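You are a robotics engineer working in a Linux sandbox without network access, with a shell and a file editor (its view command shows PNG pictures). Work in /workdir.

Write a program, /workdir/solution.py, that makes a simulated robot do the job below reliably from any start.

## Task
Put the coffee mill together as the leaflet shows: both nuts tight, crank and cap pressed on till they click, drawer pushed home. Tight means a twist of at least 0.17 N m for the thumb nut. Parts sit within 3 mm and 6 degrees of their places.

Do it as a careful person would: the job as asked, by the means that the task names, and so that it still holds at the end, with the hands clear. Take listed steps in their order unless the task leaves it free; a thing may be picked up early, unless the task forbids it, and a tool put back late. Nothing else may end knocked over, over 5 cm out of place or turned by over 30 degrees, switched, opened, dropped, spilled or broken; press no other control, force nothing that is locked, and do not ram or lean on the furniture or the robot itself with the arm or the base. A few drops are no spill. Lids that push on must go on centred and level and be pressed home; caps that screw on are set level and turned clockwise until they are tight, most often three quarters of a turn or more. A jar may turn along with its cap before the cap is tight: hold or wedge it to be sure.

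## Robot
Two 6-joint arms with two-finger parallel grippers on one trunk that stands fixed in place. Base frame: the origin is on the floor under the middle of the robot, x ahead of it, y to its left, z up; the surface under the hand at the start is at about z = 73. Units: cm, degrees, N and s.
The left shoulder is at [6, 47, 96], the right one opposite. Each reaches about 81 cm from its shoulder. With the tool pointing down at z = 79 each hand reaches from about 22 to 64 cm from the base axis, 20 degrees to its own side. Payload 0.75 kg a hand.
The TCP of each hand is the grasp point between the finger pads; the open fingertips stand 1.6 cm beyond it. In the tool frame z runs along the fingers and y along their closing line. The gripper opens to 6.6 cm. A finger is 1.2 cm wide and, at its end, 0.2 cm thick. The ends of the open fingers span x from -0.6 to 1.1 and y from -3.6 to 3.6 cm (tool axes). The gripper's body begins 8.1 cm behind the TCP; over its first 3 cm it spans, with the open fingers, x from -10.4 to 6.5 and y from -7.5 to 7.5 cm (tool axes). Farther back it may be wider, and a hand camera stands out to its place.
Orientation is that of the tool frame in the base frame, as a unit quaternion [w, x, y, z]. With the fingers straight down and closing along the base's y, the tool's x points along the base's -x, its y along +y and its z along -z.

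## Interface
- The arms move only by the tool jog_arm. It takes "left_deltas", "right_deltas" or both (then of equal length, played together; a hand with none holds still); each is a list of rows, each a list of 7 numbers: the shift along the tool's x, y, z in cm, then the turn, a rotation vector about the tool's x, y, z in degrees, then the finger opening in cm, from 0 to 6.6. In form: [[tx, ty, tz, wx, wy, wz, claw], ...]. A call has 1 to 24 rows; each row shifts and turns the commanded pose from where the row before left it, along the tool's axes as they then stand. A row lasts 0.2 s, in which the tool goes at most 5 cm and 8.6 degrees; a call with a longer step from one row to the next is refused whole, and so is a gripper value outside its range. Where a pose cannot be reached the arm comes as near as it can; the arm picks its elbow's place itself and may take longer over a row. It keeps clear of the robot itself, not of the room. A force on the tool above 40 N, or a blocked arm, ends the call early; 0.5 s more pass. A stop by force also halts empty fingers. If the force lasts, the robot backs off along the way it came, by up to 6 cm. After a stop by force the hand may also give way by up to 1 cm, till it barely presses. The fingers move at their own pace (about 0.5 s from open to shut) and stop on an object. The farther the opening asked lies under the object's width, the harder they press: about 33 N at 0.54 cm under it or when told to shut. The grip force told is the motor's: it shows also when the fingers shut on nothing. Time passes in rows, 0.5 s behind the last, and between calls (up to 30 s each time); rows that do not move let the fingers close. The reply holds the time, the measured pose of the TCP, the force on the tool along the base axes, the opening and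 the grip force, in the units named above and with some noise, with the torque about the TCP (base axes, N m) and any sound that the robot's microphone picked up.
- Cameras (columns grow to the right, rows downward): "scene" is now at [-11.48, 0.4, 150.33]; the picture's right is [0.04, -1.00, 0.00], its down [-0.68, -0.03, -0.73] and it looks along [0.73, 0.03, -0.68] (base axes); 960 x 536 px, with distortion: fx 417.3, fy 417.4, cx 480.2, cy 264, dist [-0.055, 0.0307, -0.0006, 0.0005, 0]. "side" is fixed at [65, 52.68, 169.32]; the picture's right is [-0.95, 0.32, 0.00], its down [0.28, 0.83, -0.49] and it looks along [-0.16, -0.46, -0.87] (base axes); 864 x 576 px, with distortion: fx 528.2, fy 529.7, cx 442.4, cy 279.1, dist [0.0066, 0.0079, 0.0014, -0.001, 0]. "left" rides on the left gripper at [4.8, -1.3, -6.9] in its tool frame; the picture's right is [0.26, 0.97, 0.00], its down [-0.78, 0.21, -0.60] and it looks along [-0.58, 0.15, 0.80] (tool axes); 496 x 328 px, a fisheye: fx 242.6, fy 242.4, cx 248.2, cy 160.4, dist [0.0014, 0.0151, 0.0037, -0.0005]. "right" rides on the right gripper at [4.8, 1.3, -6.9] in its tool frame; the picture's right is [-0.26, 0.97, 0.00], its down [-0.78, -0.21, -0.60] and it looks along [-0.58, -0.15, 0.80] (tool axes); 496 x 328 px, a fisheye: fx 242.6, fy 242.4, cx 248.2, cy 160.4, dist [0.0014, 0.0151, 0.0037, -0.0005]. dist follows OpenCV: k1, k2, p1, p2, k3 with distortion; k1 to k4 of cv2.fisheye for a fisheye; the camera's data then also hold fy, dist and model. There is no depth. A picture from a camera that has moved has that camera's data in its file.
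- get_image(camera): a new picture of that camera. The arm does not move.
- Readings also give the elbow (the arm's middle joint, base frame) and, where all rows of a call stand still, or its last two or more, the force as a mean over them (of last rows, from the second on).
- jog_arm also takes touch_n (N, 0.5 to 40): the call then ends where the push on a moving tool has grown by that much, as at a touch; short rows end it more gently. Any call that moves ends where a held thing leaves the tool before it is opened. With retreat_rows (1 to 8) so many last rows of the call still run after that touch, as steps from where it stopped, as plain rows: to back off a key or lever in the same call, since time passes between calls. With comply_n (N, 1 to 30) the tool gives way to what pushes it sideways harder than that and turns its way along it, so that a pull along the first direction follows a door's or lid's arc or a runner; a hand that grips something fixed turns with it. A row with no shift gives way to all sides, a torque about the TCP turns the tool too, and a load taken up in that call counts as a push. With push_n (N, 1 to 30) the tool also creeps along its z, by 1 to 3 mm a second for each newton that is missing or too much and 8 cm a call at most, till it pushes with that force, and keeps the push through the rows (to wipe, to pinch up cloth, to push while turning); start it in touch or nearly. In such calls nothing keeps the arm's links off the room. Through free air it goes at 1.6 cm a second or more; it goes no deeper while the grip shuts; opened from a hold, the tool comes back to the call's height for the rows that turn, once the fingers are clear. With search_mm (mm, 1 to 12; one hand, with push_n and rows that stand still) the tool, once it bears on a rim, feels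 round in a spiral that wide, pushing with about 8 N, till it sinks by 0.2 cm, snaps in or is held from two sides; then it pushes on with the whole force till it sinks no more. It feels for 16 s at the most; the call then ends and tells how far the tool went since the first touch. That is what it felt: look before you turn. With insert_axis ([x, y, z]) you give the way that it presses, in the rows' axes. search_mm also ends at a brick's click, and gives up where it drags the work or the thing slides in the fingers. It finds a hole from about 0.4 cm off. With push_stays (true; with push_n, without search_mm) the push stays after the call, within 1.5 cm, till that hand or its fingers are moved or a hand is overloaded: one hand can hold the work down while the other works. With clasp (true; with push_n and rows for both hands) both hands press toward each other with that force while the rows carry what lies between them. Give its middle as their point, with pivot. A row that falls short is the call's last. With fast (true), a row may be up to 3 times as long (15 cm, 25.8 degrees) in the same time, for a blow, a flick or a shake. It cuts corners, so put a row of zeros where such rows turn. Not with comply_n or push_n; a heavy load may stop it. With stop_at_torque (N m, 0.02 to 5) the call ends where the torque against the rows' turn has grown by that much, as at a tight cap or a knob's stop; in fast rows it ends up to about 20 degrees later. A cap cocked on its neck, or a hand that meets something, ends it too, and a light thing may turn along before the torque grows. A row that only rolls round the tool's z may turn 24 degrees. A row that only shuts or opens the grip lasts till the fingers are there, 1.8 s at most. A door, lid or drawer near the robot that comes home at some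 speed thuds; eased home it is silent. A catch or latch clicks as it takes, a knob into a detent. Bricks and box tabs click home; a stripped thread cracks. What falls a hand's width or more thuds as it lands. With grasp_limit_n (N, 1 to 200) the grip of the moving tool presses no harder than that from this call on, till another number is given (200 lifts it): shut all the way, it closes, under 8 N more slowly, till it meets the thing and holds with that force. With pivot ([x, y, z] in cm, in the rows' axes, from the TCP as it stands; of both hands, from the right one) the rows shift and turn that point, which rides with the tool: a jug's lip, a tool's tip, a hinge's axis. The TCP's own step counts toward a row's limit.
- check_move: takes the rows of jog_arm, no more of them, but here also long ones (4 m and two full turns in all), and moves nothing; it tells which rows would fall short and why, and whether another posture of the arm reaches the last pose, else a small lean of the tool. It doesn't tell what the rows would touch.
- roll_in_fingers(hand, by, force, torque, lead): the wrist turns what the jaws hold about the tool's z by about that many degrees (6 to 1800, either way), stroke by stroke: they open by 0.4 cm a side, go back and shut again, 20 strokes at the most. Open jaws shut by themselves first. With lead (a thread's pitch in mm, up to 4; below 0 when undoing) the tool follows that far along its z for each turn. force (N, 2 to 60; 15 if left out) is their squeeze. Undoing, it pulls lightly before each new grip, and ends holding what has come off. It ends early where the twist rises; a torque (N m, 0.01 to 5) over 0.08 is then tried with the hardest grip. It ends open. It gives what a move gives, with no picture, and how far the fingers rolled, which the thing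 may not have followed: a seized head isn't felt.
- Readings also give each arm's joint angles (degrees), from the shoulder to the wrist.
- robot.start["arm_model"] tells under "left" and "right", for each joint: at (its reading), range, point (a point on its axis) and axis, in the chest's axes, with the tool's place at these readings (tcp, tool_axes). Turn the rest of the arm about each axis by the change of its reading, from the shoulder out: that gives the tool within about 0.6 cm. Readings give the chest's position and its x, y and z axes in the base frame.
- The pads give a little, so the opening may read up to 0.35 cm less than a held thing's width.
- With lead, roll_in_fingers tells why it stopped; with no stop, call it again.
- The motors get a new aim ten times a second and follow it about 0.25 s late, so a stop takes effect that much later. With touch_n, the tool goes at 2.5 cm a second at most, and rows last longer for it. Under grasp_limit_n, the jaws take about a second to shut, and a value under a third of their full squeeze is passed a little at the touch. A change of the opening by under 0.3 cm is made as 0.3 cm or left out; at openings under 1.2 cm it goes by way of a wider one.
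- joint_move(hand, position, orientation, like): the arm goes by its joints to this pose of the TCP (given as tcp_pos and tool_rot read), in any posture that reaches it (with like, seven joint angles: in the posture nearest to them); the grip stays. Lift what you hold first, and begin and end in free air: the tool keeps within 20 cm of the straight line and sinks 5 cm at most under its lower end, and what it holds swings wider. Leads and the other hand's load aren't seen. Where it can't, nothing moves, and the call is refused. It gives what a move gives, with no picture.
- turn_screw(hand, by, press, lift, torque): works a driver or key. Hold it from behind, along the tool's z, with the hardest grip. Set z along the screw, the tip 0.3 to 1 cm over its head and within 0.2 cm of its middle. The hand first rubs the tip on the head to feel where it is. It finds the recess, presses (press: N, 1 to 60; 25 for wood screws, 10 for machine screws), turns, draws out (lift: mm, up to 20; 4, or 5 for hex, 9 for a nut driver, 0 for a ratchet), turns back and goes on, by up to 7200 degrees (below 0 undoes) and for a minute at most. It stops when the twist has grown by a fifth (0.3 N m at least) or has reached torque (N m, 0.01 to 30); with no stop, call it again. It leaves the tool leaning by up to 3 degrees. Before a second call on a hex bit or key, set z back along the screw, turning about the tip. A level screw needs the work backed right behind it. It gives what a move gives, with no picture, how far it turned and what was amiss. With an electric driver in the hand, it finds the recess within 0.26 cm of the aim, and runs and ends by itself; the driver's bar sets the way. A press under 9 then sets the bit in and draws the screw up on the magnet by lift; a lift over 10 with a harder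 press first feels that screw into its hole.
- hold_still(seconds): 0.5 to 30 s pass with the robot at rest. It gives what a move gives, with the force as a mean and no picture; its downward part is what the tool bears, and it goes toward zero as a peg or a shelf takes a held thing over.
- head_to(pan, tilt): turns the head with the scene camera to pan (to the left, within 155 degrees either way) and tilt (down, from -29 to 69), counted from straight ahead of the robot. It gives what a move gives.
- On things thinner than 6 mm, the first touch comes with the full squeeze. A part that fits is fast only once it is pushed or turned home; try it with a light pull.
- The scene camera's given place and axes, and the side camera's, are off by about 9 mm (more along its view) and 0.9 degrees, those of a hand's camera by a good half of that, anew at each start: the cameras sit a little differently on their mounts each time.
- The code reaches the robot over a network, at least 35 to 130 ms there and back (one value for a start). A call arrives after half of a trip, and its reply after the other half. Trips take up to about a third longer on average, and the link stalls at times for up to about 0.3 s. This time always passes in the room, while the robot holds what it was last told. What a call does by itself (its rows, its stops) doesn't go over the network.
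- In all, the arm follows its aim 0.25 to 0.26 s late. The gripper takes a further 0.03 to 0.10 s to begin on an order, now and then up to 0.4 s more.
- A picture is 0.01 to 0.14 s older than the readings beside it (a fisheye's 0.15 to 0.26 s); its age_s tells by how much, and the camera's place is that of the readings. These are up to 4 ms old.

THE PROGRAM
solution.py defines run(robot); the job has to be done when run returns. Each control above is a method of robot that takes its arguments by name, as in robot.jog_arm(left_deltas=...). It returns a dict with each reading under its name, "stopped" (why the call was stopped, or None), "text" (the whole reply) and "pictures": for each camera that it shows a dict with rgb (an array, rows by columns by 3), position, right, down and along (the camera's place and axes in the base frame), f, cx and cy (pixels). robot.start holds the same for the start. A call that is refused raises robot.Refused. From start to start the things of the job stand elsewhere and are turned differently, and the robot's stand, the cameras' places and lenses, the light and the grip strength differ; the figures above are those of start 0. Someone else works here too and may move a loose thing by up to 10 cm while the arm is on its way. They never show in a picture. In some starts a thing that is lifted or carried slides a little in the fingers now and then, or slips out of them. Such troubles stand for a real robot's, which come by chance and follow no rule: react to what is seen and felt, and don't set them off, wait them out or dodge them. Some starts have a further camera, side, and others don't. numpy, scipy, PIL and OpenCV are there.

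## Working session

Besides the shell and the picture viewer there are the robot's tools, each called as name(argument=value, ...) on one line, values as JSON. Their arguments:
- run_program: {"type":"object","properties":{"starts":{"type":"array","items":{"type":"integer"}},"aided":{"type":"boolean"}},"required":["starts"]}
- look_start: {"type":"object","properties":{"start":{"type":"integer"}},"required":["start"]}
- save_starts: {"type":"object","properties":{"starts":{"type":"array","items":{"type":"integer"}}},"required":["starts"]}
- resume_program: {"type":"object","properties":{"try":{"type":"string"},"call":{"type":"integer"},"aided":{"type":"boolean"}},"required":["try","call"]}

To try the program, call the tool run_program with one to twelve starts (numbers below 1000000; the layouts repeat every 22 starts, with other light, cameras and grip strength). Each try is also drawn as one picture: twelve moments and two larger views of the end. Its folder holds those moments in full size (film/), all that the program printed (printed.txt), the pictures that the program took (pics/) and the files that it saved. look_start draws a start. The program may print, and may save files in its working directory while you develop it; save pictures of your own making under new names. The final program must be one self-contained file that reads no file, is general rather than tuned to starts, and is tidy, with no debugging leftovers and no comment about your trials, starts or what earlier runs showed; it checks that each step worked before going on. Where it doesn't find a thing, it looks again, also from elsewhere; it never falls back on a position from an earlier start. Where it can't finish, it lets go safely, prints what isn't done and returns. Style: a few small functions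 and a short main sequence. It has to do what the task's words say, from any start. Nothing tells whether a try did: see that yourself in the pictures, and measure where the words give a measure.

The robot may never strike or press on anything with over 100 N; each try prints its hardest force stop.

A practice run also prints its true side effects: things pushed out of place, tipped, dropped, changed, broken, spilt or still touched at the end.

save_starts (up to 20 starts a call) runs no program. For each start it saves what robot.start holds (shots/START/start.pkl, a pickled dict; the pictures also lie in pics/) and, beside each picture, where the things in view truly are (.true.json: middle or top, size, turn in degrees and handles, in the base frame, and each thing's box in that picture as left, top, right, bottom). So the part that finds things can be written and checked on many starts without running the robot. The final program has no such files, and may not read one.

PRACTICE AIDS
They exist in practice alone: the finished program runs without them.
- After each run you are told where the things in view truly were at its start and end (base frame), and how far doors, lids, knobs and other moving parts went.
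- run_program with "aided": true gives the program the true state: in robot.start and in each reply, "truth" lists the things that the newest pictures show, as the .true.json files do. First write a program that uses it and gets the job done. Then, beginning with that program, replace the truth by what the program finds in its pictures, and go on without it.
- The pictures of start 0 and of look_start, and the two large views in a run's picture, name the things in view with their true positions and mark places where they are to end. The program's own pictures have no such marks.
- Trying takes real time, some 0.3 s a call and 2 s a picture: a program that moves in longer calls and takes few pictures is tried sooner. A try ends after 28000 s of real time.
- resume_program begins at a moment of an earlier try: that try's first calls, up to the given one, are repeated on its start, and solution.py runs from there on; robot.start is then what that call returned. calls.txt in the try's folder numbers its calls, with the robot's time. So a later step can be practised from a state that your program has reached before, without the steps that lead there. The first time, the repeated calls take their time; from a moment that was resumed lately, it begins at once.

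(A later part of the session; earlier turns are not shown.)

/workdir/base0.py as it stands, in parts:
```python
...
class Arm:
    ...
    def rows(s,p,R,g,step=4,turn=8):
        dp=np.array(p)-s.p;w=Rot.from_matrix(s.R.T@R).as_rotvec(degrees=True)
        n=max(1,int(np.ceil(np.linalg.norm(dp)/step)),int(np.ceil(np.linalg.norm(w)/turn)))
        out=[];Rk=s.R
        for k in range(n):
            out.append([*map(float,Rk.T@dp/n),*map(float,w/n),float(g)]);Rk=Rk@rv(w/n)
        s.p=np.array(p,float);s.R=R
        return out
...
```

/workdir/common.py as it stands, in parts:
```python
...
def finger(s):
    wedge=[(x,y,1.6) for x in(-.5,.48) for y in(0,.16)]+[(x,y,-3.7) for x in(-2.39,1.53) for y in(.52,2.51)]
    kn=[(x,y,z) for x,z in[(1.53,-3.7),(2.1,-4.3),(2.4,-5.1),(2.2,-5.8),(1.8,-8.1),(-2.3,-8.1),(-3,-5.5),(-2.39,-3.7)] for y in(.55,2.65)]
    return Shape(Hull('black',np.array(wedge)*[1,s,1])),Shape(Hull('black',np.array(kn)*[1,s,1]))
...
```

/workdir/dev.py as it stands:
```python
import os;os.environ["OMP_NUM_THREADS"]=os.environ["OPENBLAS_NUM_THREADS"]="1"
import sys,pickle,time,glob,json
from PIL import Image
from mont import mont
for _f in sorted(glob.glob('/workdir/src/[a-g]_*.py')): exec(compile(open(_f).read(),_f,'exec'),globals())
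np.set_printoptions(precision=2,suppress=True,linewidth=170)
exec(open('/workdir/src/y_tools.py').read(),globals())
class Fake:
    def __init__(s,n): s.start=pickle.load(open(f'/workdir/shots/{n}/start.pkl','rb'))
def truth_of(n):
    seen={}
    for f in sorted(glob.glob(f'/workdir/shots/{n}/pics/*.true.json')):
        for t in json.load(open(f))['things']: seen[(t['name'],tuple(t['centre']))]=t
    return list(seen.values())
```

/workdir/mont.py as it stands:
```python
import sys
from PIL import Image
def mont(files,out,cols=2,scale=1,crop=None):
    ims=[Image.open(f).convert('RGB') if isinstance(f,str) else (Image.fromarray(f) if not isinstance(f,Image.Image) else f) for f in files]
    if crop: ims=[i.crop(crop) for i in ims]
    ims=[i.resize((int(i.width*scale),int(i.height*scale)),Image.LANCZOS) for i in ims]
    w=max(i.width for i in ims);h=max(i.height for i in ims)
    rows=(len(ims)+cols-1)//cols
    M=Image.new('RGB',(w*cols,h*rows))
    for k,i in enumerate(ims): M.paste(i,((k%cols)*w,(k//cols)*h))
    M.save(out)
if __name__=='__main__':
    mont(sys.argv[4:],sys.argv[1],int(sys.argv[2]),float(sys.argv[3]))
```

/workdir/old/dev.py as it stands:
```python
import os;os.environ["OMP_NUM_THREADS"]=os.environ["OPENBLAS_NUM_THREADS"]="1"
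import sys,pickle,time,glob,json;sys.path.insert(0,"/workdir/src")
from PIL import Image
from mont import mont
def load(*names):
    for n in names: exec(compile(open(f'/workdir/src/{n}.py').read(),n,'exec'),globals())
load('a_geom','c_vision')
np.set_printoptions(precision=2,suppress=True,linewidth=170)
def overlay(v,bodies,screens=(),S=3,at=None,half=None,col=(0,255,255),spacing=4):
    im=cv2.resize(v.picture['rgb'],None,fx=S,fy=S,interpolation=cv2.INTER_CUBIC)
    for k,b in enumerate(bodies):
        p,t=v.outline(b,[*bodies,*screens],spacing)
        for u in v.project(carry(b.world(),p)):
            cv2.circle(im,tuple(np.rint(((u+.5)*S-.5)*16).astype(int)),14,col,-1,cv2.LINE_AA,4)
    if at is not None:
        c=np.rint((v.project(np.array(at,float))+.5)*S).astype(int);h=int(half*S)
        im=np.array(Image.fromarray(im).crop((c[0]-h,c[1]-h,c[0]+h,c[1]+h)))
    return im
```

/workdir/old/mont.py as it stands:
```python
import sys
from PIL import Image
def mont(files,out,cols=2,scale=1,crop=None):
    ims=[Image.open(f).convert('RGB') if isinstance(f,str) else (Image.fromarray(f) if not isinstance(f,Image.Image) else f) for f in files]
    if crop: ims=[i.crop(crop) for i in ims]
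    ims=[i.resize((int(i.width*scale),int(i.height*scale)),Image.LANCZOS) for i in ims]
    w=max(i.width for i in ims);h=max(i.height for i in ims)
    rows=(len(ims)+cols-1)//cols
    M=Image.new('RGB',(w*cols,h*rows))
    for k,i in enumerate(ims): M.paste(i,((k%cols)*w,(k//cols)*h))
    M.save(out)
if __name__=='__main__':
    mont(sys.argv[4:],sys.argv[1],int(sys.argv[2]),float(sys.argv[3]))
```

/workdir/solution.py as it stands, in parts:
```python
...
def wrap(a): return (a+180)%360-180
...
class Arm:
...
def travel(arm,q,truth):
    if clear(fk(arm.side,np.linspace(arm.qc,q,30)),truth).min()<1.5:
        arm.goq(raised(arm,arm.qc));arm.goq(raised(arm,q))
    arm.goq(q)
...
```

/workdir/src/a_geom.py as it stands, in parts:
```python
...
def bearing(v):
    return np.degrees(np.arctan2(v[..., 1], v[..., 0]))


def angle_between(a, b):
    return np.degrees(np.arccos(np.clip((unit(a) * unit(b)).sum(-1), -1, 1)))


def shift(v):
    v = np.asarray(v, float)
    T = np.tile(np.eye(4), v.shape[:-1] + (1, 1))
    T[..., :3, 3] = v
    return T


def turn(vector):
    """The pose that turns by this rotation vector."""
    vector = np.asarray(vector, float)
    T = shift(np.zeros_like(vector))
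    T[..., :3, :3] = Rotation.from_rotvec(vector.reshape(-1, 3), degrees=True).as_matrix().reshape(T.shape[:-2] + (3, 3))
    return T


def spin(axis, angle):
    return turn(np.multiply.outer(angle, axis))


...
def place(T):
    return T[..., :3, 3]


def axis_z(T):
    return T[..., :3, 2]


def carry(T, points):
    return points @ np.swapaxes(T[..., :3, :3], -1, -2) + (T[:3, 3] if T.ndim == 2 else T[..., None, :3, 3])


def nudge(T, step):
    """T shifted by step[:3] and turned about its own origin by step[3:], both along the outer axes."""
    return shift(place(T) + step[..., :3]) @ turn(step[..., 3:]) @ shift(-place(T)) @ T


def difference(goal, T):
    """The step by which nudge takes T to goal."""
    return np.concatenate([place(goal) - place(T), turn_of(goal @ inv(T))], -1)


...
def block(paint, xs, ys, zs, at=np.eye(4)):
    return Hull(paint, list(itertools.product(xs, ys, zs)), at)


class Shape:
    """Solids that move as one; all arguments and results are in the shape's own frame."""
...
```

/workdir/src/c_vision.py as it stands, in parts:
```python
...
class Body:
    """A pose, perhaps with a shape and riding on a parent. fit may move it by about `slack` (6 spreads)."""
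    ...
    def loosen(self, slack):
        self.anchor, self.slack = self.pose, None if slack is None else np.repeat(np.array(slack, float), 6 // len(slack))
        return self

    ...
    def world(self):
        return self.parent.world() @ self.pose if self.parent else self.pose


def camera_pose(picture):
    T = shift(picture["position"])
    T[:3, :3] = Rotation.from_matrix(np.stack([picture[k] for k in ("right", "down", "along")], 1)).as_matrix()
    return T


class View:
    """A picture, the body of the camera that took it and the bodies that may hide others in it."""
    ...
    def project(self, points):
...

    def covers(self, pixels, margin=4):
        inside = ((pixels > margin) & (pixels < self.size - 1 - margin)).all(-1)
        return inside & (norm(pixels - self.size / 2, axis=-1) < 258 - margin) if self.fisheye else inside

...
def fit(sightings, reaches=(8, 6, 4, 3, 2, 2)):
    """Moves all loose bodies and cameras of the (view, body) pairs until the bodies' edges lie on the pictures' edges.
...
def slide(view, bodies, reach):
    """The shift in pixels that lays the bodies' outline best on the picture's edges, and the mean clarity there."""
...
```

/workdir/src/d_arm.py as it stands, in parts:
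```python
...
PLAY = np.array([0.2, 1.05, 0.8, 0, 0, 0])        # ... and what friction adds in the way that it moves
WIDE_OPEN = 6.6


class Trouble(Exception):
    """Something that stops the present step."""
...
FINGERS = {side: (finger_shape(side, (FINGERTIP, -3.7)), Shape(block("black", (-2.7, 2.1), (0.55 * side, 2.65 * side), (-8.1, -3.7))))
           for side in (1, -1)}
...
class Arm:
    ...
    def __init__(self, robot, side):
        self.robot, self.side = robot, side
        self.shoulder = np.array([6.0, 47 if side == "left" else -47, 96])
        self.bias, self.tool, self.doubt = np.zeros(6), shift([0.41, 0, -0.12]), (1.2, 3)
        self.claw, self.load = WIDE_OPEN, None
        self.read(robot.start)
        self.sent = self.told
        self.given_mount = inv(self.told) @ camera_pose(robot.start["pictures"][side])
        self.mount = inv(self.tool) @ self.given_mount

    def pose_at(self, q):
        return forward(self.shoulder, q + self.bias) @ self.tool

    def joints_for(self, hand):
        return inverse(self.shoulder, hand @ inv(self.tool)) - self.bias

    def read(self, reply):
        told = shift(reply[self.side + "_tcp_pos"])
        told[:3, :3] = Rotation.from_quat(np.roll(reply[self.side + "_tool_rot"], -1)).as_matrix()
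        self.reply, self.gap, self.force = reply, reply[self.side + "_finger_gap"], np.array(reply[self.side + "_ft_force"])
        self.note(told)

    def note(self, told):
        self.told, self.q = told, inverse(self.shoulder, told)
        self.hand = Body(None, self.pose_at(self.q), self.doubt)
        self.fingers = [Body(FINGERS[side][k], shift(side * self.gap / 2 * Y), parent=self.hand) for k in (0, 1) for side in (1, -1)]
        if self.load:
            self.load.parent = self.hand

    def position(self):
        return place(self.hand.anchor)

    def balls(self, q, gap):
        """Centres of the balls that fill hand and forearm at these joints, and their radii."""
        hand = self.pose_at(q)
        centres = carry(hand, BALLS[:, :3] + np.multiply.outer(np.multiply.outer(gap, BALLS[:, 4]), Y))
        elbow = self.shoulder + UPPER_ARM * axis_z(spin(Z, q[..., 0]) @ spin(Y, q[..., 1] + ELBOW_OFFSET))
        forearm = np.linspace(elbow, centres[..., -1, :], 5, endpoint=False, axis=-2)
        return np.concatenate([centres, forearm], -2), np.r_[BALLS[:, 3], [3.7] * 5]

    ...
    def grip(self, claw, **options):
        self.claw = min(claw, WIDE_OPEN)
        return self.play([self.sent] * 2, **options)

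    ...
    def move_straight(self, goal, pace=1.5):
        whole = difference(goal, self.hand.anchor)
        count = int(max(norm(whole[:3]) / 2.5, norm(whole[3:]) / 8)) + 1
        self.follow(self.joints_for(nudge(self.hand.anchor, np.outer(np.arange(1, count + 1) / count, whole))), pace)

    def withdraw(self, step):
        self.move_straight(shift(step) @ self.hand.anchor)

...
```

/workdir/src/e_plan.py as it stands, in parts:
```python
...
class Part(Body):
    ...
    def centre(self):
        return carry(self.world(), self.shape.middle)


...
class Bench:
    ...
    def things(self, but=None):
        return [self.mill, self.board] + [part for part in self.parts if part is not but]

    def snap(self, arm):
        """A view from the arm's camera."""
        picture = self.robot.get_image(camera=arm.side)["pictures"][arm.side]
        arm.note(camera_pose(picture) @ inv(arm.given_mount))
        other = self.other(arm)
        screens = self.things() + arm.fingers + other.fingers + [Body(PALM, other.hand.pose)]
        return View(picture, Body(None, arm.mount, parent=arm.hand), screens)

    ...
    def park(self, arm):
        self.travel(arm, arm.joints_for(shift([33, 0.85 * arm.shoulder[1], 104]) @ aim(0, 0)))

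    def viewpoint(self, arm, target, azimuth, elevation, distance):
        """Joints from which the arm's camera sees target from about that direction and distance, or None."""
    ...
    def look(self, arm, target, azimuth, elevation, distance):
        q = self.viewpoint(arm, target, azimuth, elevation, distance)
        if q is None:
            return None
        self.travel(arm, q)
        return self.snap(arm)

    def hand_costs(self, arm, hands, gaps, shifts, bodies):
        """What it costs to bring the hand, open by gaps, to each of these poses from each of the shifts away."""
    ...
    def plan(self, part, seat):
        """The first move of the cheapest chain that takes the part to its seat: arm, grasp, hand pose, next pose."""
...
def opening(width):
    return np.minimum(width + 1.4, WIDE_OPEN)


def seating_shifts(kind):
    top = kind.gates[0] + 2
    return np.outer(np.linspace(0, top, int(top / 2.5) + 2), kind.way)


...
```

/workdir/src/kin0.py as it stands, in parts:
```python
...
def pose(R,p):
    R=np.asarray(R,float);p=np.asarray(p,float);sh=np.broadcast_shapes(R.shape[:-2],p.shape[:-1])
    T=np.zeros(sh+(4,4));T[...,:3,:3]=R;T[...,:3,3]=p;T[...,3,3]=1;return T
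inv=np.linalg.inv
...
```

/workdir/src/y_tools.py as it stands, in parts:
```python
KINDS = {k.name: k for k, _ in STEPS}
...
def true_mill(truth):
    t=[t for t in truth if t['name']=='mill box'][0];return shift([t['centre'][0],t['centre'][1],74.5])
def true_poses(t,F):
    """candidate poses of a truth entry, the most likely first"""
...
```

```bash
cd /workdir && cat > src/f_calib.py <<'E'


# ---------------------------------------------------------------- finding the mill and calibrating against it


def best_fit(sightings, body, poses, reaches):
    """Fits from each of these poses of body and keeps the best; returns its support."""
    results = []
    for body.pose in poses:
        results.append((fit(sightings, reaches), body.pose))
    body.pose = max(results, key=lambda result: result[0])[1]
    return fit(sightings, (3, 2, 2))


def register(view, mover, bodies, reach):
    """Corrects mover, which is or carries the view's camera, so that the bodies fit the picture."""
    start, eye, guesses = mover.pose, inv(mover.world()) @ view.camera.world(), []
    for roll in np.linspace(-1, 1, 5) * reach / 7:
        mover.pose = start @ eye @ spin(Z, roll) @ inv(eye)
        (right, down), score = slide(view, bodies, reach)
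        guesses.append((score, mover.pose @ eye @ turn(np.degrees([down, -right, 0]) / view.f) @ inv(eye)))
    guesses.sort(key=lambda guess: -guess[0])
    return best_fit([(view, body) for body in bodies], mover, [pose for _, pose in guesses[:3]], (10, 8, 6, 6, 4, 4))


def scene_view(bench, pan=0, tilt=48):
    bench.robot.head_to(pan=pan, tilt=tilt)
    picture = bench.robot.get_image(camera="scene")["pictures"]["scene"]
    return View(picture, Body(None, camera_pose(picture), (0.9, 0.9)), [bench.mill, bench.board])


def find_mill(bench):
    """Finds board and box in the head camera's picture."""
    for pan, tilt in ((0, 48), (12, 40), (-12, 55)):
        view, mill, guesses = scene_view(bench, pan, tilt), bench.mill, []
        height = place(mill.pose)[2]
        for x, y in itertools.product((48, 56, 64), range(-24, 25, 8)):
            mill.pose = shift([x, y, height])
            pixels, score = slide(view, [mill, bench.board], 22)
            guesses.append((score, shift(view.point_at(view.project(place(mill.pose)) + pixels, height))))
        guesses.sort(key=lambda guess: -guess[0])
        view.camera.loosen(None)
        mill.loosen((30, 30, 1, 0.5, 0.5, 4))
        support = best_fit([(view, mill), (view, bench.board)], mill, [pose for _, pose in guesses[:4]], (8, 6, 4, 3))
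        mill.pose = shift([*view.point_at(view.project(place(mill.pose)), height)]) @ spin(Z, bearing(mill.pose[:, 0]))
        mill.loosen(None)
        if support > 0.35:
            return
    raise Trouble("the mill's box was not found")


def calibrate_camera(bench, arm):
    """Finds where the hand's camera sits from how it sees the fingers."""
    camera, sightings = Body(None, arm.mount, (0.7, 0.4)), []
    for claw in (2.0, 5.5):
        arm.grip(claw)
        picture = bench.snap(arm).picture
        fingers = [Body(finger.shape, finger.pose) for finger in arm.fingers]
        view = View(picture, camera, fingers)
        sightings += [(view, finger) for finger in fingers[:2]]
    starts = shift(list(itertools.product((-0.7, 0, 0.7), repeat=3))) @ arm.mount
    best_fit(sightings, camera, starts, (18, 14, 10, 6, 4, 3))
    arm.mount = camera.pose


def adjust_arms(bench, sights, mill):
    """Finds the joint offsets, tool offsets and place of the mill that explain the sights best."""
    spreads = np.r_[([1.5] * 6 + [0.3] * 3 + [1.2] * 3) * 2, 2, 2, 0.4, 0.05, 0.05, 1.5]

    def residuals(x):
        step = x * spreads
        for arm, own in zip(bench.arms, step[:24].reshape(2, 12)):
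            arm.bias, arm.tool = own[:6], nudge(TOOL, own[6:])
        bench.mill.pose = nudge(mill, step[24:])
        misses = [weight @ difference(bench.mill.pose @ seen, arm.pose_at(q)) for arm, q, seen, weight in sights]
        return np.concatenate([x] + [miss / (1 + miss @ miss / 12) ** 0.25 for miss in misses])

    residuals(least_squares(residuals, np.zeros(len(spreads)), ftol=1e-3).x)
    for arm in bench.arms:
        arm.note(arm.told)


def calibrate_arms(bench):
    """Each hand looks at the mill from several sides; the joints' readings are then corrected to agree with that."""
    mill, sights = bench.mill.pose, []
    bench.furniture.append(Body(Shape(block("", (-24, 18), (-48, 48), (TABLE, 11))), np.eye(4), parent=bench.mill))
    for arm in bench.arms:
        side = np.sign(arm.shoulder[1])
        for point, azimuth, elevation, distance in CALIBRATION_VIEWS:
            view = bench.look(arm, carry(bench.mill.pose, np.multiply(point, [1, side, 1])), -side * azimuth, elevation, distance)
            known = sum(sight[0] is arm for sight in sights)
            if view and register(view, arm.hand, bench.things(), 45 if known < 2 else 20) > 0.4:
                weight = np.linalg.cholesky(inv(arm.hand.spread + np.diag(np.repeat([0.05, 0.15], 3) ** 2))).T
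                sights.append((arm, arm.q, inv(bench.mill.pose) @ arm.hand.pose, weight))
                adjust_arms(bench, sights, mill)
        if sum(sight[0] is arm for sight in sights) < 4:
            raise Trouble(f"the {arm.side} camera did not make out the mill")
        arm.doubt = (0.12, 0.3)
        bench.park(arm)
    bench.furniture.pop()


CALIBRATION_VIEWS = [((-2, 0, 5), 30, 45, 28), ((-3, 0, 7), 45, 65, 18), ((-3, 0, 7), 10, 35, 20), ((0, 0, 7), 75, 40, 18),
                     ((-3, 0, 7), 45, 25, 18), ((-6, 0, 3), 0, 55, 26), ((0, 14, 2), 60, 55, 30), ((-3, 22, 0), 20, 60, 32)]
E
python3 - <<'E'
s=open('/workdir/src/d_arm.py').read()
s=s.replace("np.zeros(6), shift([0.41, 0, -0.12]), (1.2, 3)","np.zeros(6), TOOL, (1.2, 3)").replace("WIDE_OPEN = 6.6\n","WIDE_OPEN = 6.6\nTOOL = shift([0.41, 0, -0.12])                    # the fingers' own frame in that of the readings\n")
s=s.replace('''    def balls(self''','''    def corrected(self, pose):
        """A pose from the last fit, as the arm's readings will show it."""
        return self.hand.anchor @ inv(self.hand.pose) @ pose

    def balls(self''')
open('/workdir/src/d_arm.py','w').write(s)
s=open('/workdir/src/c_vision.py').read()
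s=s.replace('''    def covers(self''','''    def point_at(self, pixels, height):
        """The points at this height that show at these pixels."""
        p = self.picture
        matrix = np.array([[p["f"], 0, p["cx"]], [0, p["fy"], p["cy"]], [0, 0, 1]])
        undistort = cv2.fisheye.undistortPoints if self.fisheye else cv2.undistortPoints
        flat = undistort(np.reshape(pixels, (-1, 1, 2)).astype(float), matrix, np.array(p["dist"], float))[:, 0]
        rays = np.c_[flat, np.ones(len(flat))] @ self.camera.world()[:3, :3].T
        points = self.eye() + rays * (height - self.eye()[2]) / np.minimum(rays[:, 2:], -0.05)
        return points.reshape(np.shape(pixels)[:-1] + (3,))

    def covers(self''')
open('/workdir/src/c_vision.py','w').write(s)
E
cat > t_mill.py <<'E'
from dev import *
class R(Fake):
    def head_to(s,**k):pass
    def get_image(s,camera):return s.start
for n in range(0,40,3):
    B=Bench(R(n));t=time.time()
    try:find_mill(B)
    except Trouble as e:print(e)
    F=true_mill(truth_of(n));print(n,difference(B.mill.pose,F),round(B.mill.support,2),round(B.board.support,2),'%.1fs'%(time.time()-t))
for run in('006_start0','006_start2','006_start3'):
    D=pickle.load(open(f'runs/{run}/log.pkl','rb'))
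    for side in('left','right'):
        es=[e for e in D['log'] if e['camera']==side and e['tag']=='own' and e['last'][side+'_finger_gap']>1]
        C0=inv(TOOL)@inv(es[0]['T'])@camera_pose(es[0]['pic']);cam=Body(None,C0,(.7,.4));si=[];t=time.time()
        for e in es:
            g=e['last'][side+'_finger_gap'];fs=[Body(FINGERS[s][k],shift(s*g/2*Y)) for k in(0,1) for s in(1,-1)];v=View(e['pic'],cam,fs);si+=[(v,f) for f in fs[:2]]
        s=best_fit(si,cam,shift(list(itertools.product((-0.7, 0, 0.7), repeat=3)))@C0,(18,14,10,6,4,3))
        print(run,side,[e['last'][side+'_finger_gap'] for e in es],round(s,2),difference(cam.pose,C0),'%.1fs'%(time.time()-t))
mont([overlay(v,[f for w,f in si if w is v],S=1.5) for v in dict.fromkeys(v for v,f in si)],'v/a.png',2)
E
python3 t_mill.py
```

```text
0 [-2.08 -0.3   0.    0.    0.    0.01] 0.63 0.6 0.4s
3 [0.81 0.96 0.   0.   0.   0.46] 0.69 0.62 0.4s
6 [-0.5  -0.58  0.    0.    0.    0.21] 0.52 0.66 0.4s
9 [-0.59 -0.35  0.    0.    0.   -0.89] 0.61 0.54 0.4s
12 [ 0.04 -1.44  0.    0.    0.   -0.67] 0.6 0.63 0.4s
15 [ 0.25  0.54  0.    0.    0.   -0.83] 0.64 0.67 0.4s
18 [ 1.44 -0.67  0.    0.    0.    0.77] 0.58 0.64 0.4s
21 [-0.17 -1.01  0.    0.    0.    0.75] 0.64 0.58 0.4s
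24 [0.83 1.21 0.   0.   0.   0.04] 0.54 0.57 0.4s
27 [-1.07  0.26  0.    0.    0.   -0.15] 0.61 0.7 0.3s
30 [-0.7  -0.48  0.    0.    0.    0.17] 0.61 0.7 0.4s
33 [-0.93  0.13  0.    0.    0.   -0.54] 0.54 0.63 0.4s
36 [-0.1   0.16  0.    0.    0.    0.05] 0.55 0.61 0.4s
39 [-1.09  0.74  0.    0.    0.   -0.23] 0.61 0.52 0.4s
006_start0 left [4.99, 3.5, 2.01, 6.6] 0.67 [-0.05 -0.01  0.19  0.47 -0.22 -0.07] 2.0s
006_start0 right [4.99, 3.5, 2.01, 6.57] 0.68 [ 0.6   0.33 -0.65 -0.38 -0.18  0.38] 2.1s
006_start2 left [5.01, 3.51, 2.01, 6.6] 0.63 [-1.22  0.3   0.86  0.61 -0.13 -0.31] 2.1s
006_start2 right [5.01, 3.51, 2.01, 6.6] 0.67 [-0.5  -0.13 -0.53  0.04  0.12 -0.48] 2.0s
006_start3 left [5.0, 3.52, 2.0, 6.6] 0.65 [-0.75  0.45  0.47  0.22 -0.22  0.36] 2.0s
006_start3 right [5.0, 3.52, 2.0, 6.6] 0.65 [ 0.04  0.21 -0.12 -0.97  0.07 -0.19] 1.9s
```

```bash
cd /workdir && cat > src/g_job.py <<'E'


# ---------------------------------------------------------------- handling one part


def is_holding(arm, width):
    return -0.55 < arm.gap - width < 0.35


def pick(bench, arm, part, grasp, hand):
    """Takes the part with this grasp and lifts it."""
    held, width = inv(part.world()) @ hand, part.kind.widths[grasp]
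    arm.grip(opening(width))
    bench.travel(arm, arm.joints_for(shift(5 * Z) @ hand))
    views = list(part.views)
    for height in (3, 0.8):
        arm.move_straight(shift(height * Z) @ arm.corrected(part.world() @ held))
        views.append(bench.snap(arm))
        if fit([(views[-1], part.loosen((0.15, 2)))], (5, 4, 3, 2)) < 0.25:
            raise Trouble(f"the {part.kind.name} is not where it was")
        fit([(view, part) for view in views], (3, 2, 2))
    arm.ease(place(arm.corrected(part.world() @ held)), tolerance=0.06)
    arm.grip(0)
    if not is_holding(arm, width):
        arm.grip(opening(width))
        arm.withdraw(4 * Z)
        raise Trouble(f"the fingers missed the {part.kind.name}")
    part.pose, part.parent, arm.load, arm.width = inv(arm.hand.pose) @ part.world(), arm.hand, part, width
    pinch = carry(part.pose @ held, np.zeros(3))
    part.pose = shift(-pinch[1] * Y) @ part.pose
    arm.withdraw(4 * Z)
    study_load(bench, arm)


def study_load(bench, arm):
    """Checks that the load is still in the fingers and sees how it sits there."""
    part = arm.load
    if not is_holding(arm, arm.width):
        raise Trouble(f"the {part.kind.name} slipped out of the fingers")
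    fit([(bench.snap(arm), part.loosen((0.2, 0.05, 0.2, 1.5, 3, 1.5)))], (8, 6, 4, 3, 2, 2))


def release(arm, away):
    part = arm.load
    part.pose, part.parent, arm.load = part.world(), None, None
    part.loosen(None)
    arm.grip(opening(arm.width))
    arm.withdraw(away)


def hand_for(bench, arm, pose, shifts):
    """The best hand pose that puts the load at pose, or at one that is as good."""
    part = arm.load
    hands = pose @ part.kind.turns @ inv(part.pose)
    costs = bench.hand_costs(arm, hands, opening(arm.width), shifts, bench.things(but=part) + bench.furniture)
    if costs.min() == np.inf:
        raise Trouble(f"the {part.kind.name} sits badly in the fingers")
    return hands[costs.argmin()]


def set_down(bench, arm, pose):
    hand = hand_for(bench, arm, pose, [0.4 * Z, 3 * Z])
    bench.travel(arm, arm.joints_for(shift(4 * Z) @ hand))
    arm.move_straight(shift(Z) @ hand)
    arm.ease(place(hand) - 0.5 * Z, tolerance=0.1, pace=0.25, give=0.3)
    release(arm, 4 * Z)


def fetch(bench, kind, seat):
    """Gets a part of this kind into a hand that can seat it, by way of the table if need be."""
    for _ in range(5):
        part = locate(bench, kind)
        arm, grasp, hand, pose = bench.plan(part, seat)
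        make_way(bench, arm)
        pick(bench, arm, part, grasp, hand)
        if pose is seat:
            return arm
        set_down(bench, arm, pose)
    raise Trouble(f"the {kind.name} would not come to lie right")


def make_way(bench, arm):
    bench.park(bench.other(arm))


def watch(bench, arm, point):
    """Posts the other hand so that its camera sees point from across this hand's line of sight."""
    other = bench.other(arm)
    sight = bearing(point - carry(arm.hand.pose, place(arm.mount)))
    azimuth = min((sight + 75, sight - 75, sight + 105, sight - 105), key=lambda a: abs(wrap(a - bearing(point - other.shoulder))))
    other.grip(WIDE_OPEN)
    q = bench.viewpoint(other, point, azimuth, 15, 15)
    if q is not None:
        bench.travel(other, q)


def measure(bench, arm):
    """Sees from both hands how the load stands to the mill."""
    part = arm.load
    if not is_holding(arm, arm.width):
        raise Trouble(f"the {part.kind.name} slipped out of the fingers")
    views = [bench.snap(arm), bench.snap(bench.other(arm))]
    seated = [other.loosen((0.04, 0.8)) for other in bench.parts if other.seated]
    fit(itertools.product(views, [bench.mill, part.loosen((0.15, 0.05, 0.15, 1, 2, 1))] + seated), (6, 4, 4, 3, 2, 2))
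    return views


def insert(bench, arm, seat):
    """Lines the load up at each gate and lowers it to its seat."""
    part, kind = arm.load, arm.load.kind
    way = bench.mill.pose[:3, :3] @ kind.way
    hand = hand_for(bench, arm, seat, seating_shifts(kind))
    goal = hand @ part.pose
    bench.travel(arm, arm.joints_for(shift((kind.gates[0] + 3) * way) @ hand))
    for gate in kind.gates:
        arm.move_straight(shift((gate + 0.9) * way) @ arm.corrected(goal @ inv(part.pose)))
        watch(bench, arm, place(goal) + gate * way)
        for height in (0.35, 0.15, -0.5):
            measure(bench, arm)
            target = place(arm.corrected(shift(place(goal) + (gate + height) * way - place(part.world())) @ arm.hand.pose))
            arm.ease(target, way, pace=0.15)
    arm.ease(target - (gate + height + 0.3) * way, way, tolerance=0.1, give=0.5)
    measure(bench, arm)
    release(arm, (kind.gates[0] + 2) * way)
    part.seated = True
E
cat > src/z_debug.py <<'E'


import os, pickle, time, traceback
from PIL import Image
np.set_printoptions(precision=2, suppress=True, linewidth=200)
LOGF = open('log.txt', 'w')
T0 = time.time()
def log(*a):
    print('%4d %4.0f' % (Spy.count, time.time() - T0), *a, file=LOGF, flush=True)
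class Spy:
    count = 0; truth = {}; pic = 0
    def __init__(s, robot):
        s.robot, s.start, s.Refused = robot, robot.start, robot.Refused
        s.see(robot.start)
    def see(s, d):
        if d.get('truth'):
            Spy.last = d['truth']
            for name in {t['name'] for t in d['truth']}:
                ts = [t for t in d['truth'] if t['name'] == name]
                if name != 'thumb nut' or len(ts) == 2 or name not in Spy.truth: Spy.truth[name] = ts
    def __getattr__(s, name):
        f = getattr(s.robot, name)
        def call(**k):
            d = f(**k); Spy.count += 1; s.see(d)
            if name == 'jog_arm':
                side = 'left' if 'left_deltas' in k else 'right'; rows = k[side + '_deltas']
                extra = {a: b for a, b in d.items() if b and a not in ('text', 'truth', 'pictures', 'time_s') and not a.startswith(('left', 'right', 'chest', 'head'))}
                odd = [l for l in d['text'].split('\n') if l and not l.startswith(('left', 'right', 'chest', 'head', 'time_s'))]
                opts = {a: b for a, b in k.items() if 'deltas' not in a}
                log('   jog', side[0], len(rows), 'claw', round(rows[-1][6], 2), opts or '', 'pos', d[side + '_tcp_pos'], 'F', d[side + '_ft_force'], 'M', d[side + '_torque'], 'gap', d[side + '_finger_gap'], d[side + '_finger_force'], '!!' + str(odd) if odd else '')
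            elif name == 'get_image': Spy.pic += 1
            return d
        return call
def traced(f, show=lambda *a, **k: ''):
    def g(*a, **k):
        log('>', f.__name__, show(*a, **k))
        return f(*a, **k)
    g.__name__ = f.__name__
    return g
def shot(tag, views, bodies, at, half=90):
    ims = [overlay(v, bodies, S=3, at=at, half=half) for v in views]
    Image.fromarray(np.concatenate(ims, 1)).save('o_%04d_%s.jpg' % (Spy.count, tag), quality=85)
def pose_text(T): return '%s tilt %.1f@%.0f yaw %.1f' % (place(T), angle_between(axis_z(T), Z), bearing(axis_z(T)), bearing(T[:, 0]))
_measure = measure
def measure(bench, arm):
    views = _measure(bench, arm); p = arm.load; M = inv(bench.mill.pose)
    log('  measure', p.kind.name, pose_text(M @ p.world()), 'sup %.2f box %.2f' % (p.support, bench.mill.support), 'sd', np.sqrt(np.diag(p.spread))[:3] * 10, 'moved', difference(p.pose, p.anchor),
        'hand', difference(arm.hand.pose, arm.hand.anchor), 'true', [(np.array(t['centre']) - place(Spy.F)).round(1).tolist() + [t['tilt']] for t in Spy.truth.get(p.kind.name, [])], 'est', carry(M, p.centre()))
    for s in bench.parts:
        if s.seated and s.kind is SPINDLE: log('    spindle tip', carry(M @ s.world(), 10 * Z), 'sup %.2f' % s.support)
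    shot('measure', views, [bench.mill, p] + [s for s in bench.parts if s.seated], place(p.world()))
    return views
_study = study_load
def study_load(bench, arm):
    _study(bench, arm); p = arm.load
    log('  study', p.kind.name, 'sup %.2f' % p.support, 'moved', difference(p.pose, p.anchor), 'gap', arm.gap)
    shot('study', [bench.view], [p], p.centre(), 110)
_snap = Bench.snap
def snap(self, arm):
    self.view = _snap(self, arm); return self.view
Bench.snap = snap
_ease = Arm.ease
def ease(self, goal, *a, **k):
    log('> ease', goal - self.position(), k); ok = _ease(self, goal, *a, **k); log('  eased', ok, 'left', goal - self.position()); return ok
Arm.ease = ease
_follow = Arm.follow
def follow(self, path, *a, **k):
    _follow(self, path, *a, **k); log('  followed', self.side, 'q', self.q.round(0), 'miss', path[-1] - self.q, place(self.pose_at(path[-1])) - self.position())
Arm.follow = follow
pick = traced(pick, lambda b, arm, part, g, hand: '%s %s tilt %.0f az %.0f %s depth %.2f' % (arm.side, part.kind.name, angle_between(axis_z(hand), -Z), bearing(axis_z(hand)), '^' if hand[2, 0] > 0 else 'v', part.kind.depths[g]))
set_down, insert, release, watch = map(traced, (set_down, insert, release, watch))

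def locate(bench, kind):
    part = [p for p in bench.parts if p.kind is kind and not p.seated][0]
    arm = min(bench.arms, key=lambda a: norm(a.shoulder - part.centre()))
    make_way(bench, arm); arm.grip(WIDE_OPEN)
    az = bearing(part.centre() - arm.shoulder)
    views = [v for v in (bench.look(arm, part.centre(), az + d, e, 11 + kind.shape.radius) for d, e in ((-40, 55), (40, 50))) if v]
    t = min(Spy.truth[kind.name], key=lambda t: norm(t['centre'] - part.centre()))
    D = bench.mill.pose @ inv(Spy.F); poses = [D @ T for T in true_poses(t, Spy.F)[:8]]; res = []
    for part.pose in poses:
        part.loosen((0.3, 4)); res.append((fit([(v, part) for v in views]), part.pose))
    part.pose = max(res, key=lambda r: r[0])[1]; part.loosen((0.3, 4)); s = fit([(v, part) for v in views], (3, 2, 2))
    log('  locate', kind.name, 'sup %.2f' % s, pose_text(part.pose), 'err', carry(inv(D), part.centre()) - t['centre'], 'true tilt', t['tilt'], [difference(v.camera.parent.pose, v.camera.parent.anchor) for v in views])
    shot('locate', views, [part], part.centre(), 70); part.views = views
    return part

def checkpoint(bench, step):
    keep = [a.robot for a in bench.arms]
    for o in (bench, *bench.arms): o.robot = None
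    bench.view = None
    for a in bench.arms: a.reply = None
    for p in bench.parts: p.views = []; p.kind = p.kind.name
    pickle.dump(dict(bench=pack(bench), step=step, count=Spy.count, F=Spy.F, truth=Spy.truth), open('ck_%s.pkl' % step, 'wb'))
    for p in bench.parts: p.kind = KINDS[p.kind]
    for o in (bench, *bench.arms): o.robot = keep[0]
    log('CHECKPOINT', step, 'call', Spy.count)
def pack(b):
    return dict(mill=b.mill.pose, parts=[(p.kind, p.world(), p.seated) for p in b.parts], arms=[{k: getattr(a, k) for k in ('bias', 'tool', 'doubt', 'claw', 'sent', 'given_mount', 'mount')} for a in b.arms])
def restore(robot, path):
    D = pickle.load(open(path, 'rb')); s = D['bench']; Spy.count, Spy.F = D['count'], D['F']; Spy.truth = {**D['truth'], **Spy.truth}
    robot.start = dict(robot.start, pictures={k: dict(position=np.zeros(3), right=X, down=Y, along=Z) for k in ('left', 'right')})
    if 'left_tcp_pos' not in robot.start: robot.start = dict(robot.hold_still(seconds=0.5), pictures=robot.start['pictures'])
    b = Bench(robot); b.mill.pose = s['mill']
    for a, d in zip(b.arms, s['arms']): a.__dict__.update(d); a.read(robot.start)
    for k, T, seated in s['parts']: p = Part(KINDS[k], T); p.seated = seated; b.parts.append(p)
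    return b, D['step']

def run(robot):
    robot = Spy(robot)
    try:
        if RESUME and robot.start.get('time_s', 1) > 0: bench, first = restore(robot, RESUME)
        else:
            bench, first = Bench(robot), 0
            for arm in bench.arms: bench.park(arm)
            find_mill(bench); Spy.F = true_mill(Spy.truth['mill box'])
            for arm in bench.arms: calibrate_camera(bench, arm); log('mount', difference(arm.mount, inv(TOOL) @ arm.given_mount))
            calibrate_arms(bench)
            for arm in bench.arms: log('bias', arm.bias, difference(arm.tool, TOOL))
            log('mill', difference(bench.mill.pose, Spy.F)); D = bench.mill.pose @ inv(Spy.F)
            bench.parts = [Part(KINDS[n], D @ true_poses(t, Spy.F)[0]) for n, ts in Spy.truth.items() if n in KINDS for t in ts]
        for step, (kind, i) in list(enumerate(STEPS))[first:LAST]:
            checkpoint(bench, step)
            seat = bench.mill.pose @ kind.seats[i]
            arm = fetch(bench, kind, seat)
            insert(bench, arm, seat)
        checkpoint(bench, LAST)
    except Exception:
        log(traceback.format_exc()); print(traceback.format_exc()[-600:])
E
cat > mk.sh <<'E'
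#!/bin/bash
# usage: mk.sh LAST [checkpoint]
cd /workdir; (echo 'import os; os.environ["OMP_NUM_THREADS"]=os.environ["OPENBLAS_NUM_THREADS"]="1"'; cat src/[a-g]_*.py src/y_tools.py; echo "LAST, RESUME = $1, '$2'"; cat src/z_debug.py; [ -n "$3" ] && cat $3) > solution.py; python3 -m py_compile solution.py && wc -l solution.py
E
chmod +x mk.sh; ./mk.sh 3
```

```text
1223 solution.py
```

run_program(starts=[4], aided=true)

```text
start 4: the program ran to its end; ended at 169 s after 97 calls; force stops 0; side effects: mill spindle is still touched; picture: runs/013_start4/film.png
truly, at the start (base frame, cm): burr spindle middle [63.1, 30.9, 79.5], turned -25.0 degrees; burr ring middle [52.4, 17.1, 75.3], turned 165.0 degrees; bean hopper middle [54.5, -14.5, 77.2], turned 0.0 degrees; hopper lid middle [65.4, -22.4, 75.4], turned 101.0 degrees; setting collar middle [53.6, -29.9, 75.1], turned -69.0 degrees; grounds drawer middle [40.2, 12.3, 76.2], turned 136.0 degrees; thumb nut middle [43.9, -8.5, 75.3], turned -15.0 degrees; thumb nut middle [42.8, -22.9, 75.3], turned 58.0 degrees; mill crank middle [53.8, 26.0, 75.6], turned 140.0 degrees; spindle cap middle [43.8, -4.3, 75.4], turned -162.0 degrees; mill box middle [55.5, 0.5, 79.1], turned -90.0 degrees; coffee mill board middle [54.5, 0.5, 73.7], turned -90.0 degrees
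truly, at the end (base frame, cm): burr spindle middle [63.1, 31.2, 79.6], turned -17.0 degrees; burr ring middle [52.4, 17.1, 75.3], turned 165.0 degrees; bean hopper middle [54.5, -14.5, 77.2], turned 0.0 degrees; hopper lid middle [65.4, -22.4, 75.4], turned 101.0 degrees; setting collar middle [53.6, -29.9, 75.1], turned -69.0 degrees; grounds drawer middle [40.2, 12.3, 76.2], turned 136.0 degrees; thumb nut middle [43.9, -8.5, 75.3], turned -15.0 degrees; thumb nut middle [42.8, -22.9, 75.3], turned 58.0 degrees; mill crank middle [53.8, 26.0, 75.6], turned 140.0 degrees; spindle cap middle [43.8, -4.3, 75.4], turned -162.0 degrees; coffee mill leaflet middle [79.1, 26.2, 86.3], turned -90.0 degrees; mill box middle [55.5, 0.5, 79.1], turned -90.0 degrees; coffee mill board middle [54.5, 0.5, 73.7], turned -90.0 degrees
n
    arm = fetch(bench, kind, seat)
  File "solution.py", line 1016, in fetch
    pick(bench, arm, part, grasp, hand)
    ~~~~^^^^^^^^^^^^^^^^^^^^^^^^^^^^^^^
  File "solution.py", line 1131, in g
    return f(*a, **k)
  File "solution.py", line 973, in pick
    study_load(bench, arm)
    ~~~~~~~~~~^^^^^^^^^^^^
  File "solution.py", line 1149, in study_load
    _study(bench, arm); p = arm.load
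    ~~~~~~^^^^^^^^^^^^
  File "solution.py", line 980, in study_load
    raise Trouble(f"the {part.kind.name} slipped out of the fingers")
<run_path>.Trouble: the burr spindle slipped out of the fingers
```

```bash
cd /workdir && wc -l src/*; grep -v "jog\|followed" runs/013_start4/log.txt | head -20; tail -52 runs/013_start4/log.txt | head -36; python3 mont.py v/a.png 1 1 runs/013_start4/o_*
```

```text
  202 src/a_geom.py
   80 src/b_parts.py
  179 src/c_vision.py
  180 src/d_arm.py
  195 src/e_plan.py
   64 src/exp0.py
  104 src/f_calib.py
  125 src/g_job.py
   36 src/kin0.py
   27 src/y_tools.py
  129 src/z_debug.py
 1321 total
   8    6 mount [-0.4   0.46  0.06 -0.05 -0.18 -0.09]
  12   10 mount [ 0.49  0.01 -0.75 -0.89 -0.18 -0.14]
  63   59 bias [ 0.9  -0.45  0.34 -4.06 -0.77  0.66] [-0.06 -0.02 -0.16 -0.03  0.05  0.42]
  63   59 bias [-0.06  0.2  -0.09 -1.53  2.   -0.97] [-0.03  0.01 -0.06  0.34 -0.13 -0.62]
  63   59 mill [-0.14 -0.53 -0.08  0.06 -0.02 -0.46]
  63   59 CHECKPOINT 0 call 63
  70   64   locate burr spindle sup 0.66 [63.36 30.28 74.55] tilt 0.3@158 yaw -25.5 err [ 0.12 -0.01  0.09] true tilt 0 [array([ 0.03,  0.11, -0.05,  0.07, -0.05,  0.05]), array([-0.04, -0.11,  0.05, -0.04,  0.04, -0.06])]
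  71   65 > pick left burr spindle tilt 60 az -61 ^ depth 1.20
  80   70 > ease [ 0.18  0.19 -0.67] {'tolerance': 0.06}
  95   75   eased True left [0.01 0.05 0.47]
  97   77 Traceback (most recent call last):
  File "solution.py", line 1219, in run
    arm = fetch(bench, kind, seat)
  File "solution.py", line 1016, in fetch
    pick(bench, arm, part, grasp, hand)
    ~~~~^^^^^^^^^^^^^^^^^^^^^^^^^^^^^^^
  File "solution.py", line 1131, in g
    return f(*a, **k)
  File "solution.py", line 973, in pick
    study_load(bench, arm)
  71   65   followed right q [ 14. -15. 110.   2.  83.  16.] miss [ 0.11  0.78 -0.37 -0.17 -0.41  0.09] [ 0.39  0.09 -0.19]
  71   65 > pick left burr spindle tilt 60 az -61 ^ depth 1.20
  72   65    jog l 2 claw 2.4  pos [58.56, 28.03, 86.09] F [1.7, -0.3, -4.0] M [-0.08, -0.21, -0.11] gap 2.38 0.1 
  73   66    jog l 5 claw 2.4  pos [58.36, 28.13, 91.75] F [15.7, -7.9, -1.5] M [-0.08, -0.21, -0.09] gap 2.38 0.1 
  73   66   followed left q [-29.  41.  59.  26.  78. -18.] miss [ 0.07  0.07 -0.19 -0.24  0.48  0.19] [-0.09  0.05  0.  ]
  74   67    jog l 24 claw 2.4  pos [58.39, 26.49, 88.68] F [12.6, -1.9, -2.6] M [0.03, 0.12, -0.23] gap 2.38 0.1 
  75   68    jog l 8 claw 2.4  pos [61.7, 30.07, 90.42] F [12.7, -0.6, -4.7] M [0.01, 0.07, -0.22] gap 2.38 0.1 
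  75   68   followed left q [ -2.  36.  88. -77.  50. -64.] miss [-0.24  0.61 -0.78 -0.18  0.52  0.03] [ 0.13 -0.36 -0.04]
  76   69    jog l 5 claw 2.4  pos [62.43, 29.62, 83.58] F [-10.0, 1.4, 3.6] M [0.04, 0.03, -0.16] gap 2.38 0.1 
  76   69   followed left q [ -2.  46.  83. -77.  50. -64.] miss [ 0.08 -0.26  0.45  0.51  0.21  0.01] [-0.28  0.06 -0.07]
  77   69    jog l 4 claw 2.4  pos [62.15, 29.59, 81.62] F [-2.7, 0.0, 3.2] M [0.15, 0.02, 0.07] gap 2.38 0.0 
  77   69   followed left q [ -2.  48.  83. -78.  50. -62.] miss [ 0.08  0.03  0.22 -0.35  0.    0.5 ] [-0.04  0.07 -0.08]
  79   70    jog l 5 claw 2.4  pos [61.64, 29.52, 79.29] F [1.7, 0.3, 2.1] M [-0.12, 0.07, -0.24] gap 2.38 0.1 
  79   70   followed left q [ -2.  50.  83. -80.  50. -58.] miss [-0.01 -0.01 -0.33 -0.48 -0.45  0.66] [0.35 0.07 0.2 ]
  80   70 > ease [ 0.18  0.19 -0.67] {'tolerance': 0.06}
  81   71    jog l 1 claw 2.4  pos [61.43, 29.59, 78.48] F [-6.4, 0.7, 3.8] M [-0.03, 0.03, -0.18] gap 2.38 0.1 
  82   71    jog l 1 claw 2.4  pos [61.78, 29.7, 78.4] F [-11.5, 0.2, 4.2] M [-0.03, 0.0, 0.06] gap 2.38 0.2 
  83   71    jog l 1 claw 2.4  pos [61.95, 29.72, 78.4] F [-10.3, 0.3, 4.5] M [-0.05, 0.02, 0.06] gap 2.38 0.1 
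  84   72    jog l 1 claw 2.4  pos [61.97, 29.73, 78.4] F [-10.2, -0.1, 4.8] M [-0.03, -0.01, 0.05] gap 2.38 0.0 
  85   72    jog l 1 claw 2.4  pos [61.98, 29.73, 78.41] F [-4.5, 0.6, 2.1] M [-0.06, 0.03, -0.14] gap 2.38 0.0 
  86   72    jog l 1 claw 2.4  pos [61.98, 29.72, 78.4] F [0.9, 0.4, 1.2] M [-0.06, 0.07, -0.17] gap 2.38 0.0 
  87   72    jog l 1 claw 2.4  pos [61.97, 29.67, 78.4] F [0.5, 0.4, 1.2] M [-0.11, 0.08, -0.25] gap 2.38 0.2 
  88   73    jog l 1 claw 2.4  pos [61.98, 29.6, 78.37] F [6.2, 0.8, 0.1] M [-0.11, 0.07, -0.23] gap 2.38 0.0 
  89   73    jog l 1 claw 2.4  pos [61.97, 29.6, 78.35] F [4.8, -0.3, 0.6] M [-0.04, 0.04, -0.23] gap 2.38 0.0 
  90   73    jog l 1 claw 2.4  pos [61.82, 29.59, 78.21] F [6.2, 0.6, -1.1] M [-0.11, 0.05, -0.27] gap 2.38 0.1 
  91   73    jog l 1 claw 2.4  pos [61.8, 29.59, 78.2] F [6.2, 0.1, -0.7] M [-0.09, 0.04, -0.24] gap 2.38 0.0 
  92   74    jog l 1 claw 2.4  pos [61.8, 29.59, 78.19] F [-1.4, 0.5, 0.0] M [-0.11, 0.02, -0.03] gap 2.38 0.0 
  93   74    jog l 1 claw 2.4  pos [61.78, 29.59, 78.17] F [-4.3, 0.0, 1.7] M [-0.15, 0.05, -0.03] gap 2.38 0.0 
  94   74    jog l 1 claw 2.4  pos [61.79, 29.59, 78.17] F [-3.9, 1.0, 1.3] M [-0.15, 0.04, -0.03] gap 2.38 0.1 
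  95   75    jog l 1 claw 2.4  pos [61.89, 29.59, 78.24] F [-9.4, -0.7, 3.8] M [-0.03, 0.0, 0.07] gap 2.38 0.0 
  95   75   eased True left [0.01 0.05 0.47]
  96   76    jog l 2 claw 0.0  pos [61.93, 29.59, 78.27] F [-9.2, 0.8, 3.1] M [0.01, 0.04, -0.05] gap 0.7 32.8 
  97   77    jog l 9 claw 0.0  pos [62.04, 29.74, 82.43] F [11.2, -0.7, -7.0] M [0.01, -0.04, 0.15] gap 0.38 32.3 
  97   77   followed left q [ -2.  46.  83. -77.  50. -63.] miss [-0.05  0.39 -0.44  0.54  0.31 -0.92] [-0.03 -0.1  -0.21]
  97   77 Traceback (most recent call last):
  File "solution.py", line 1219, in run
```

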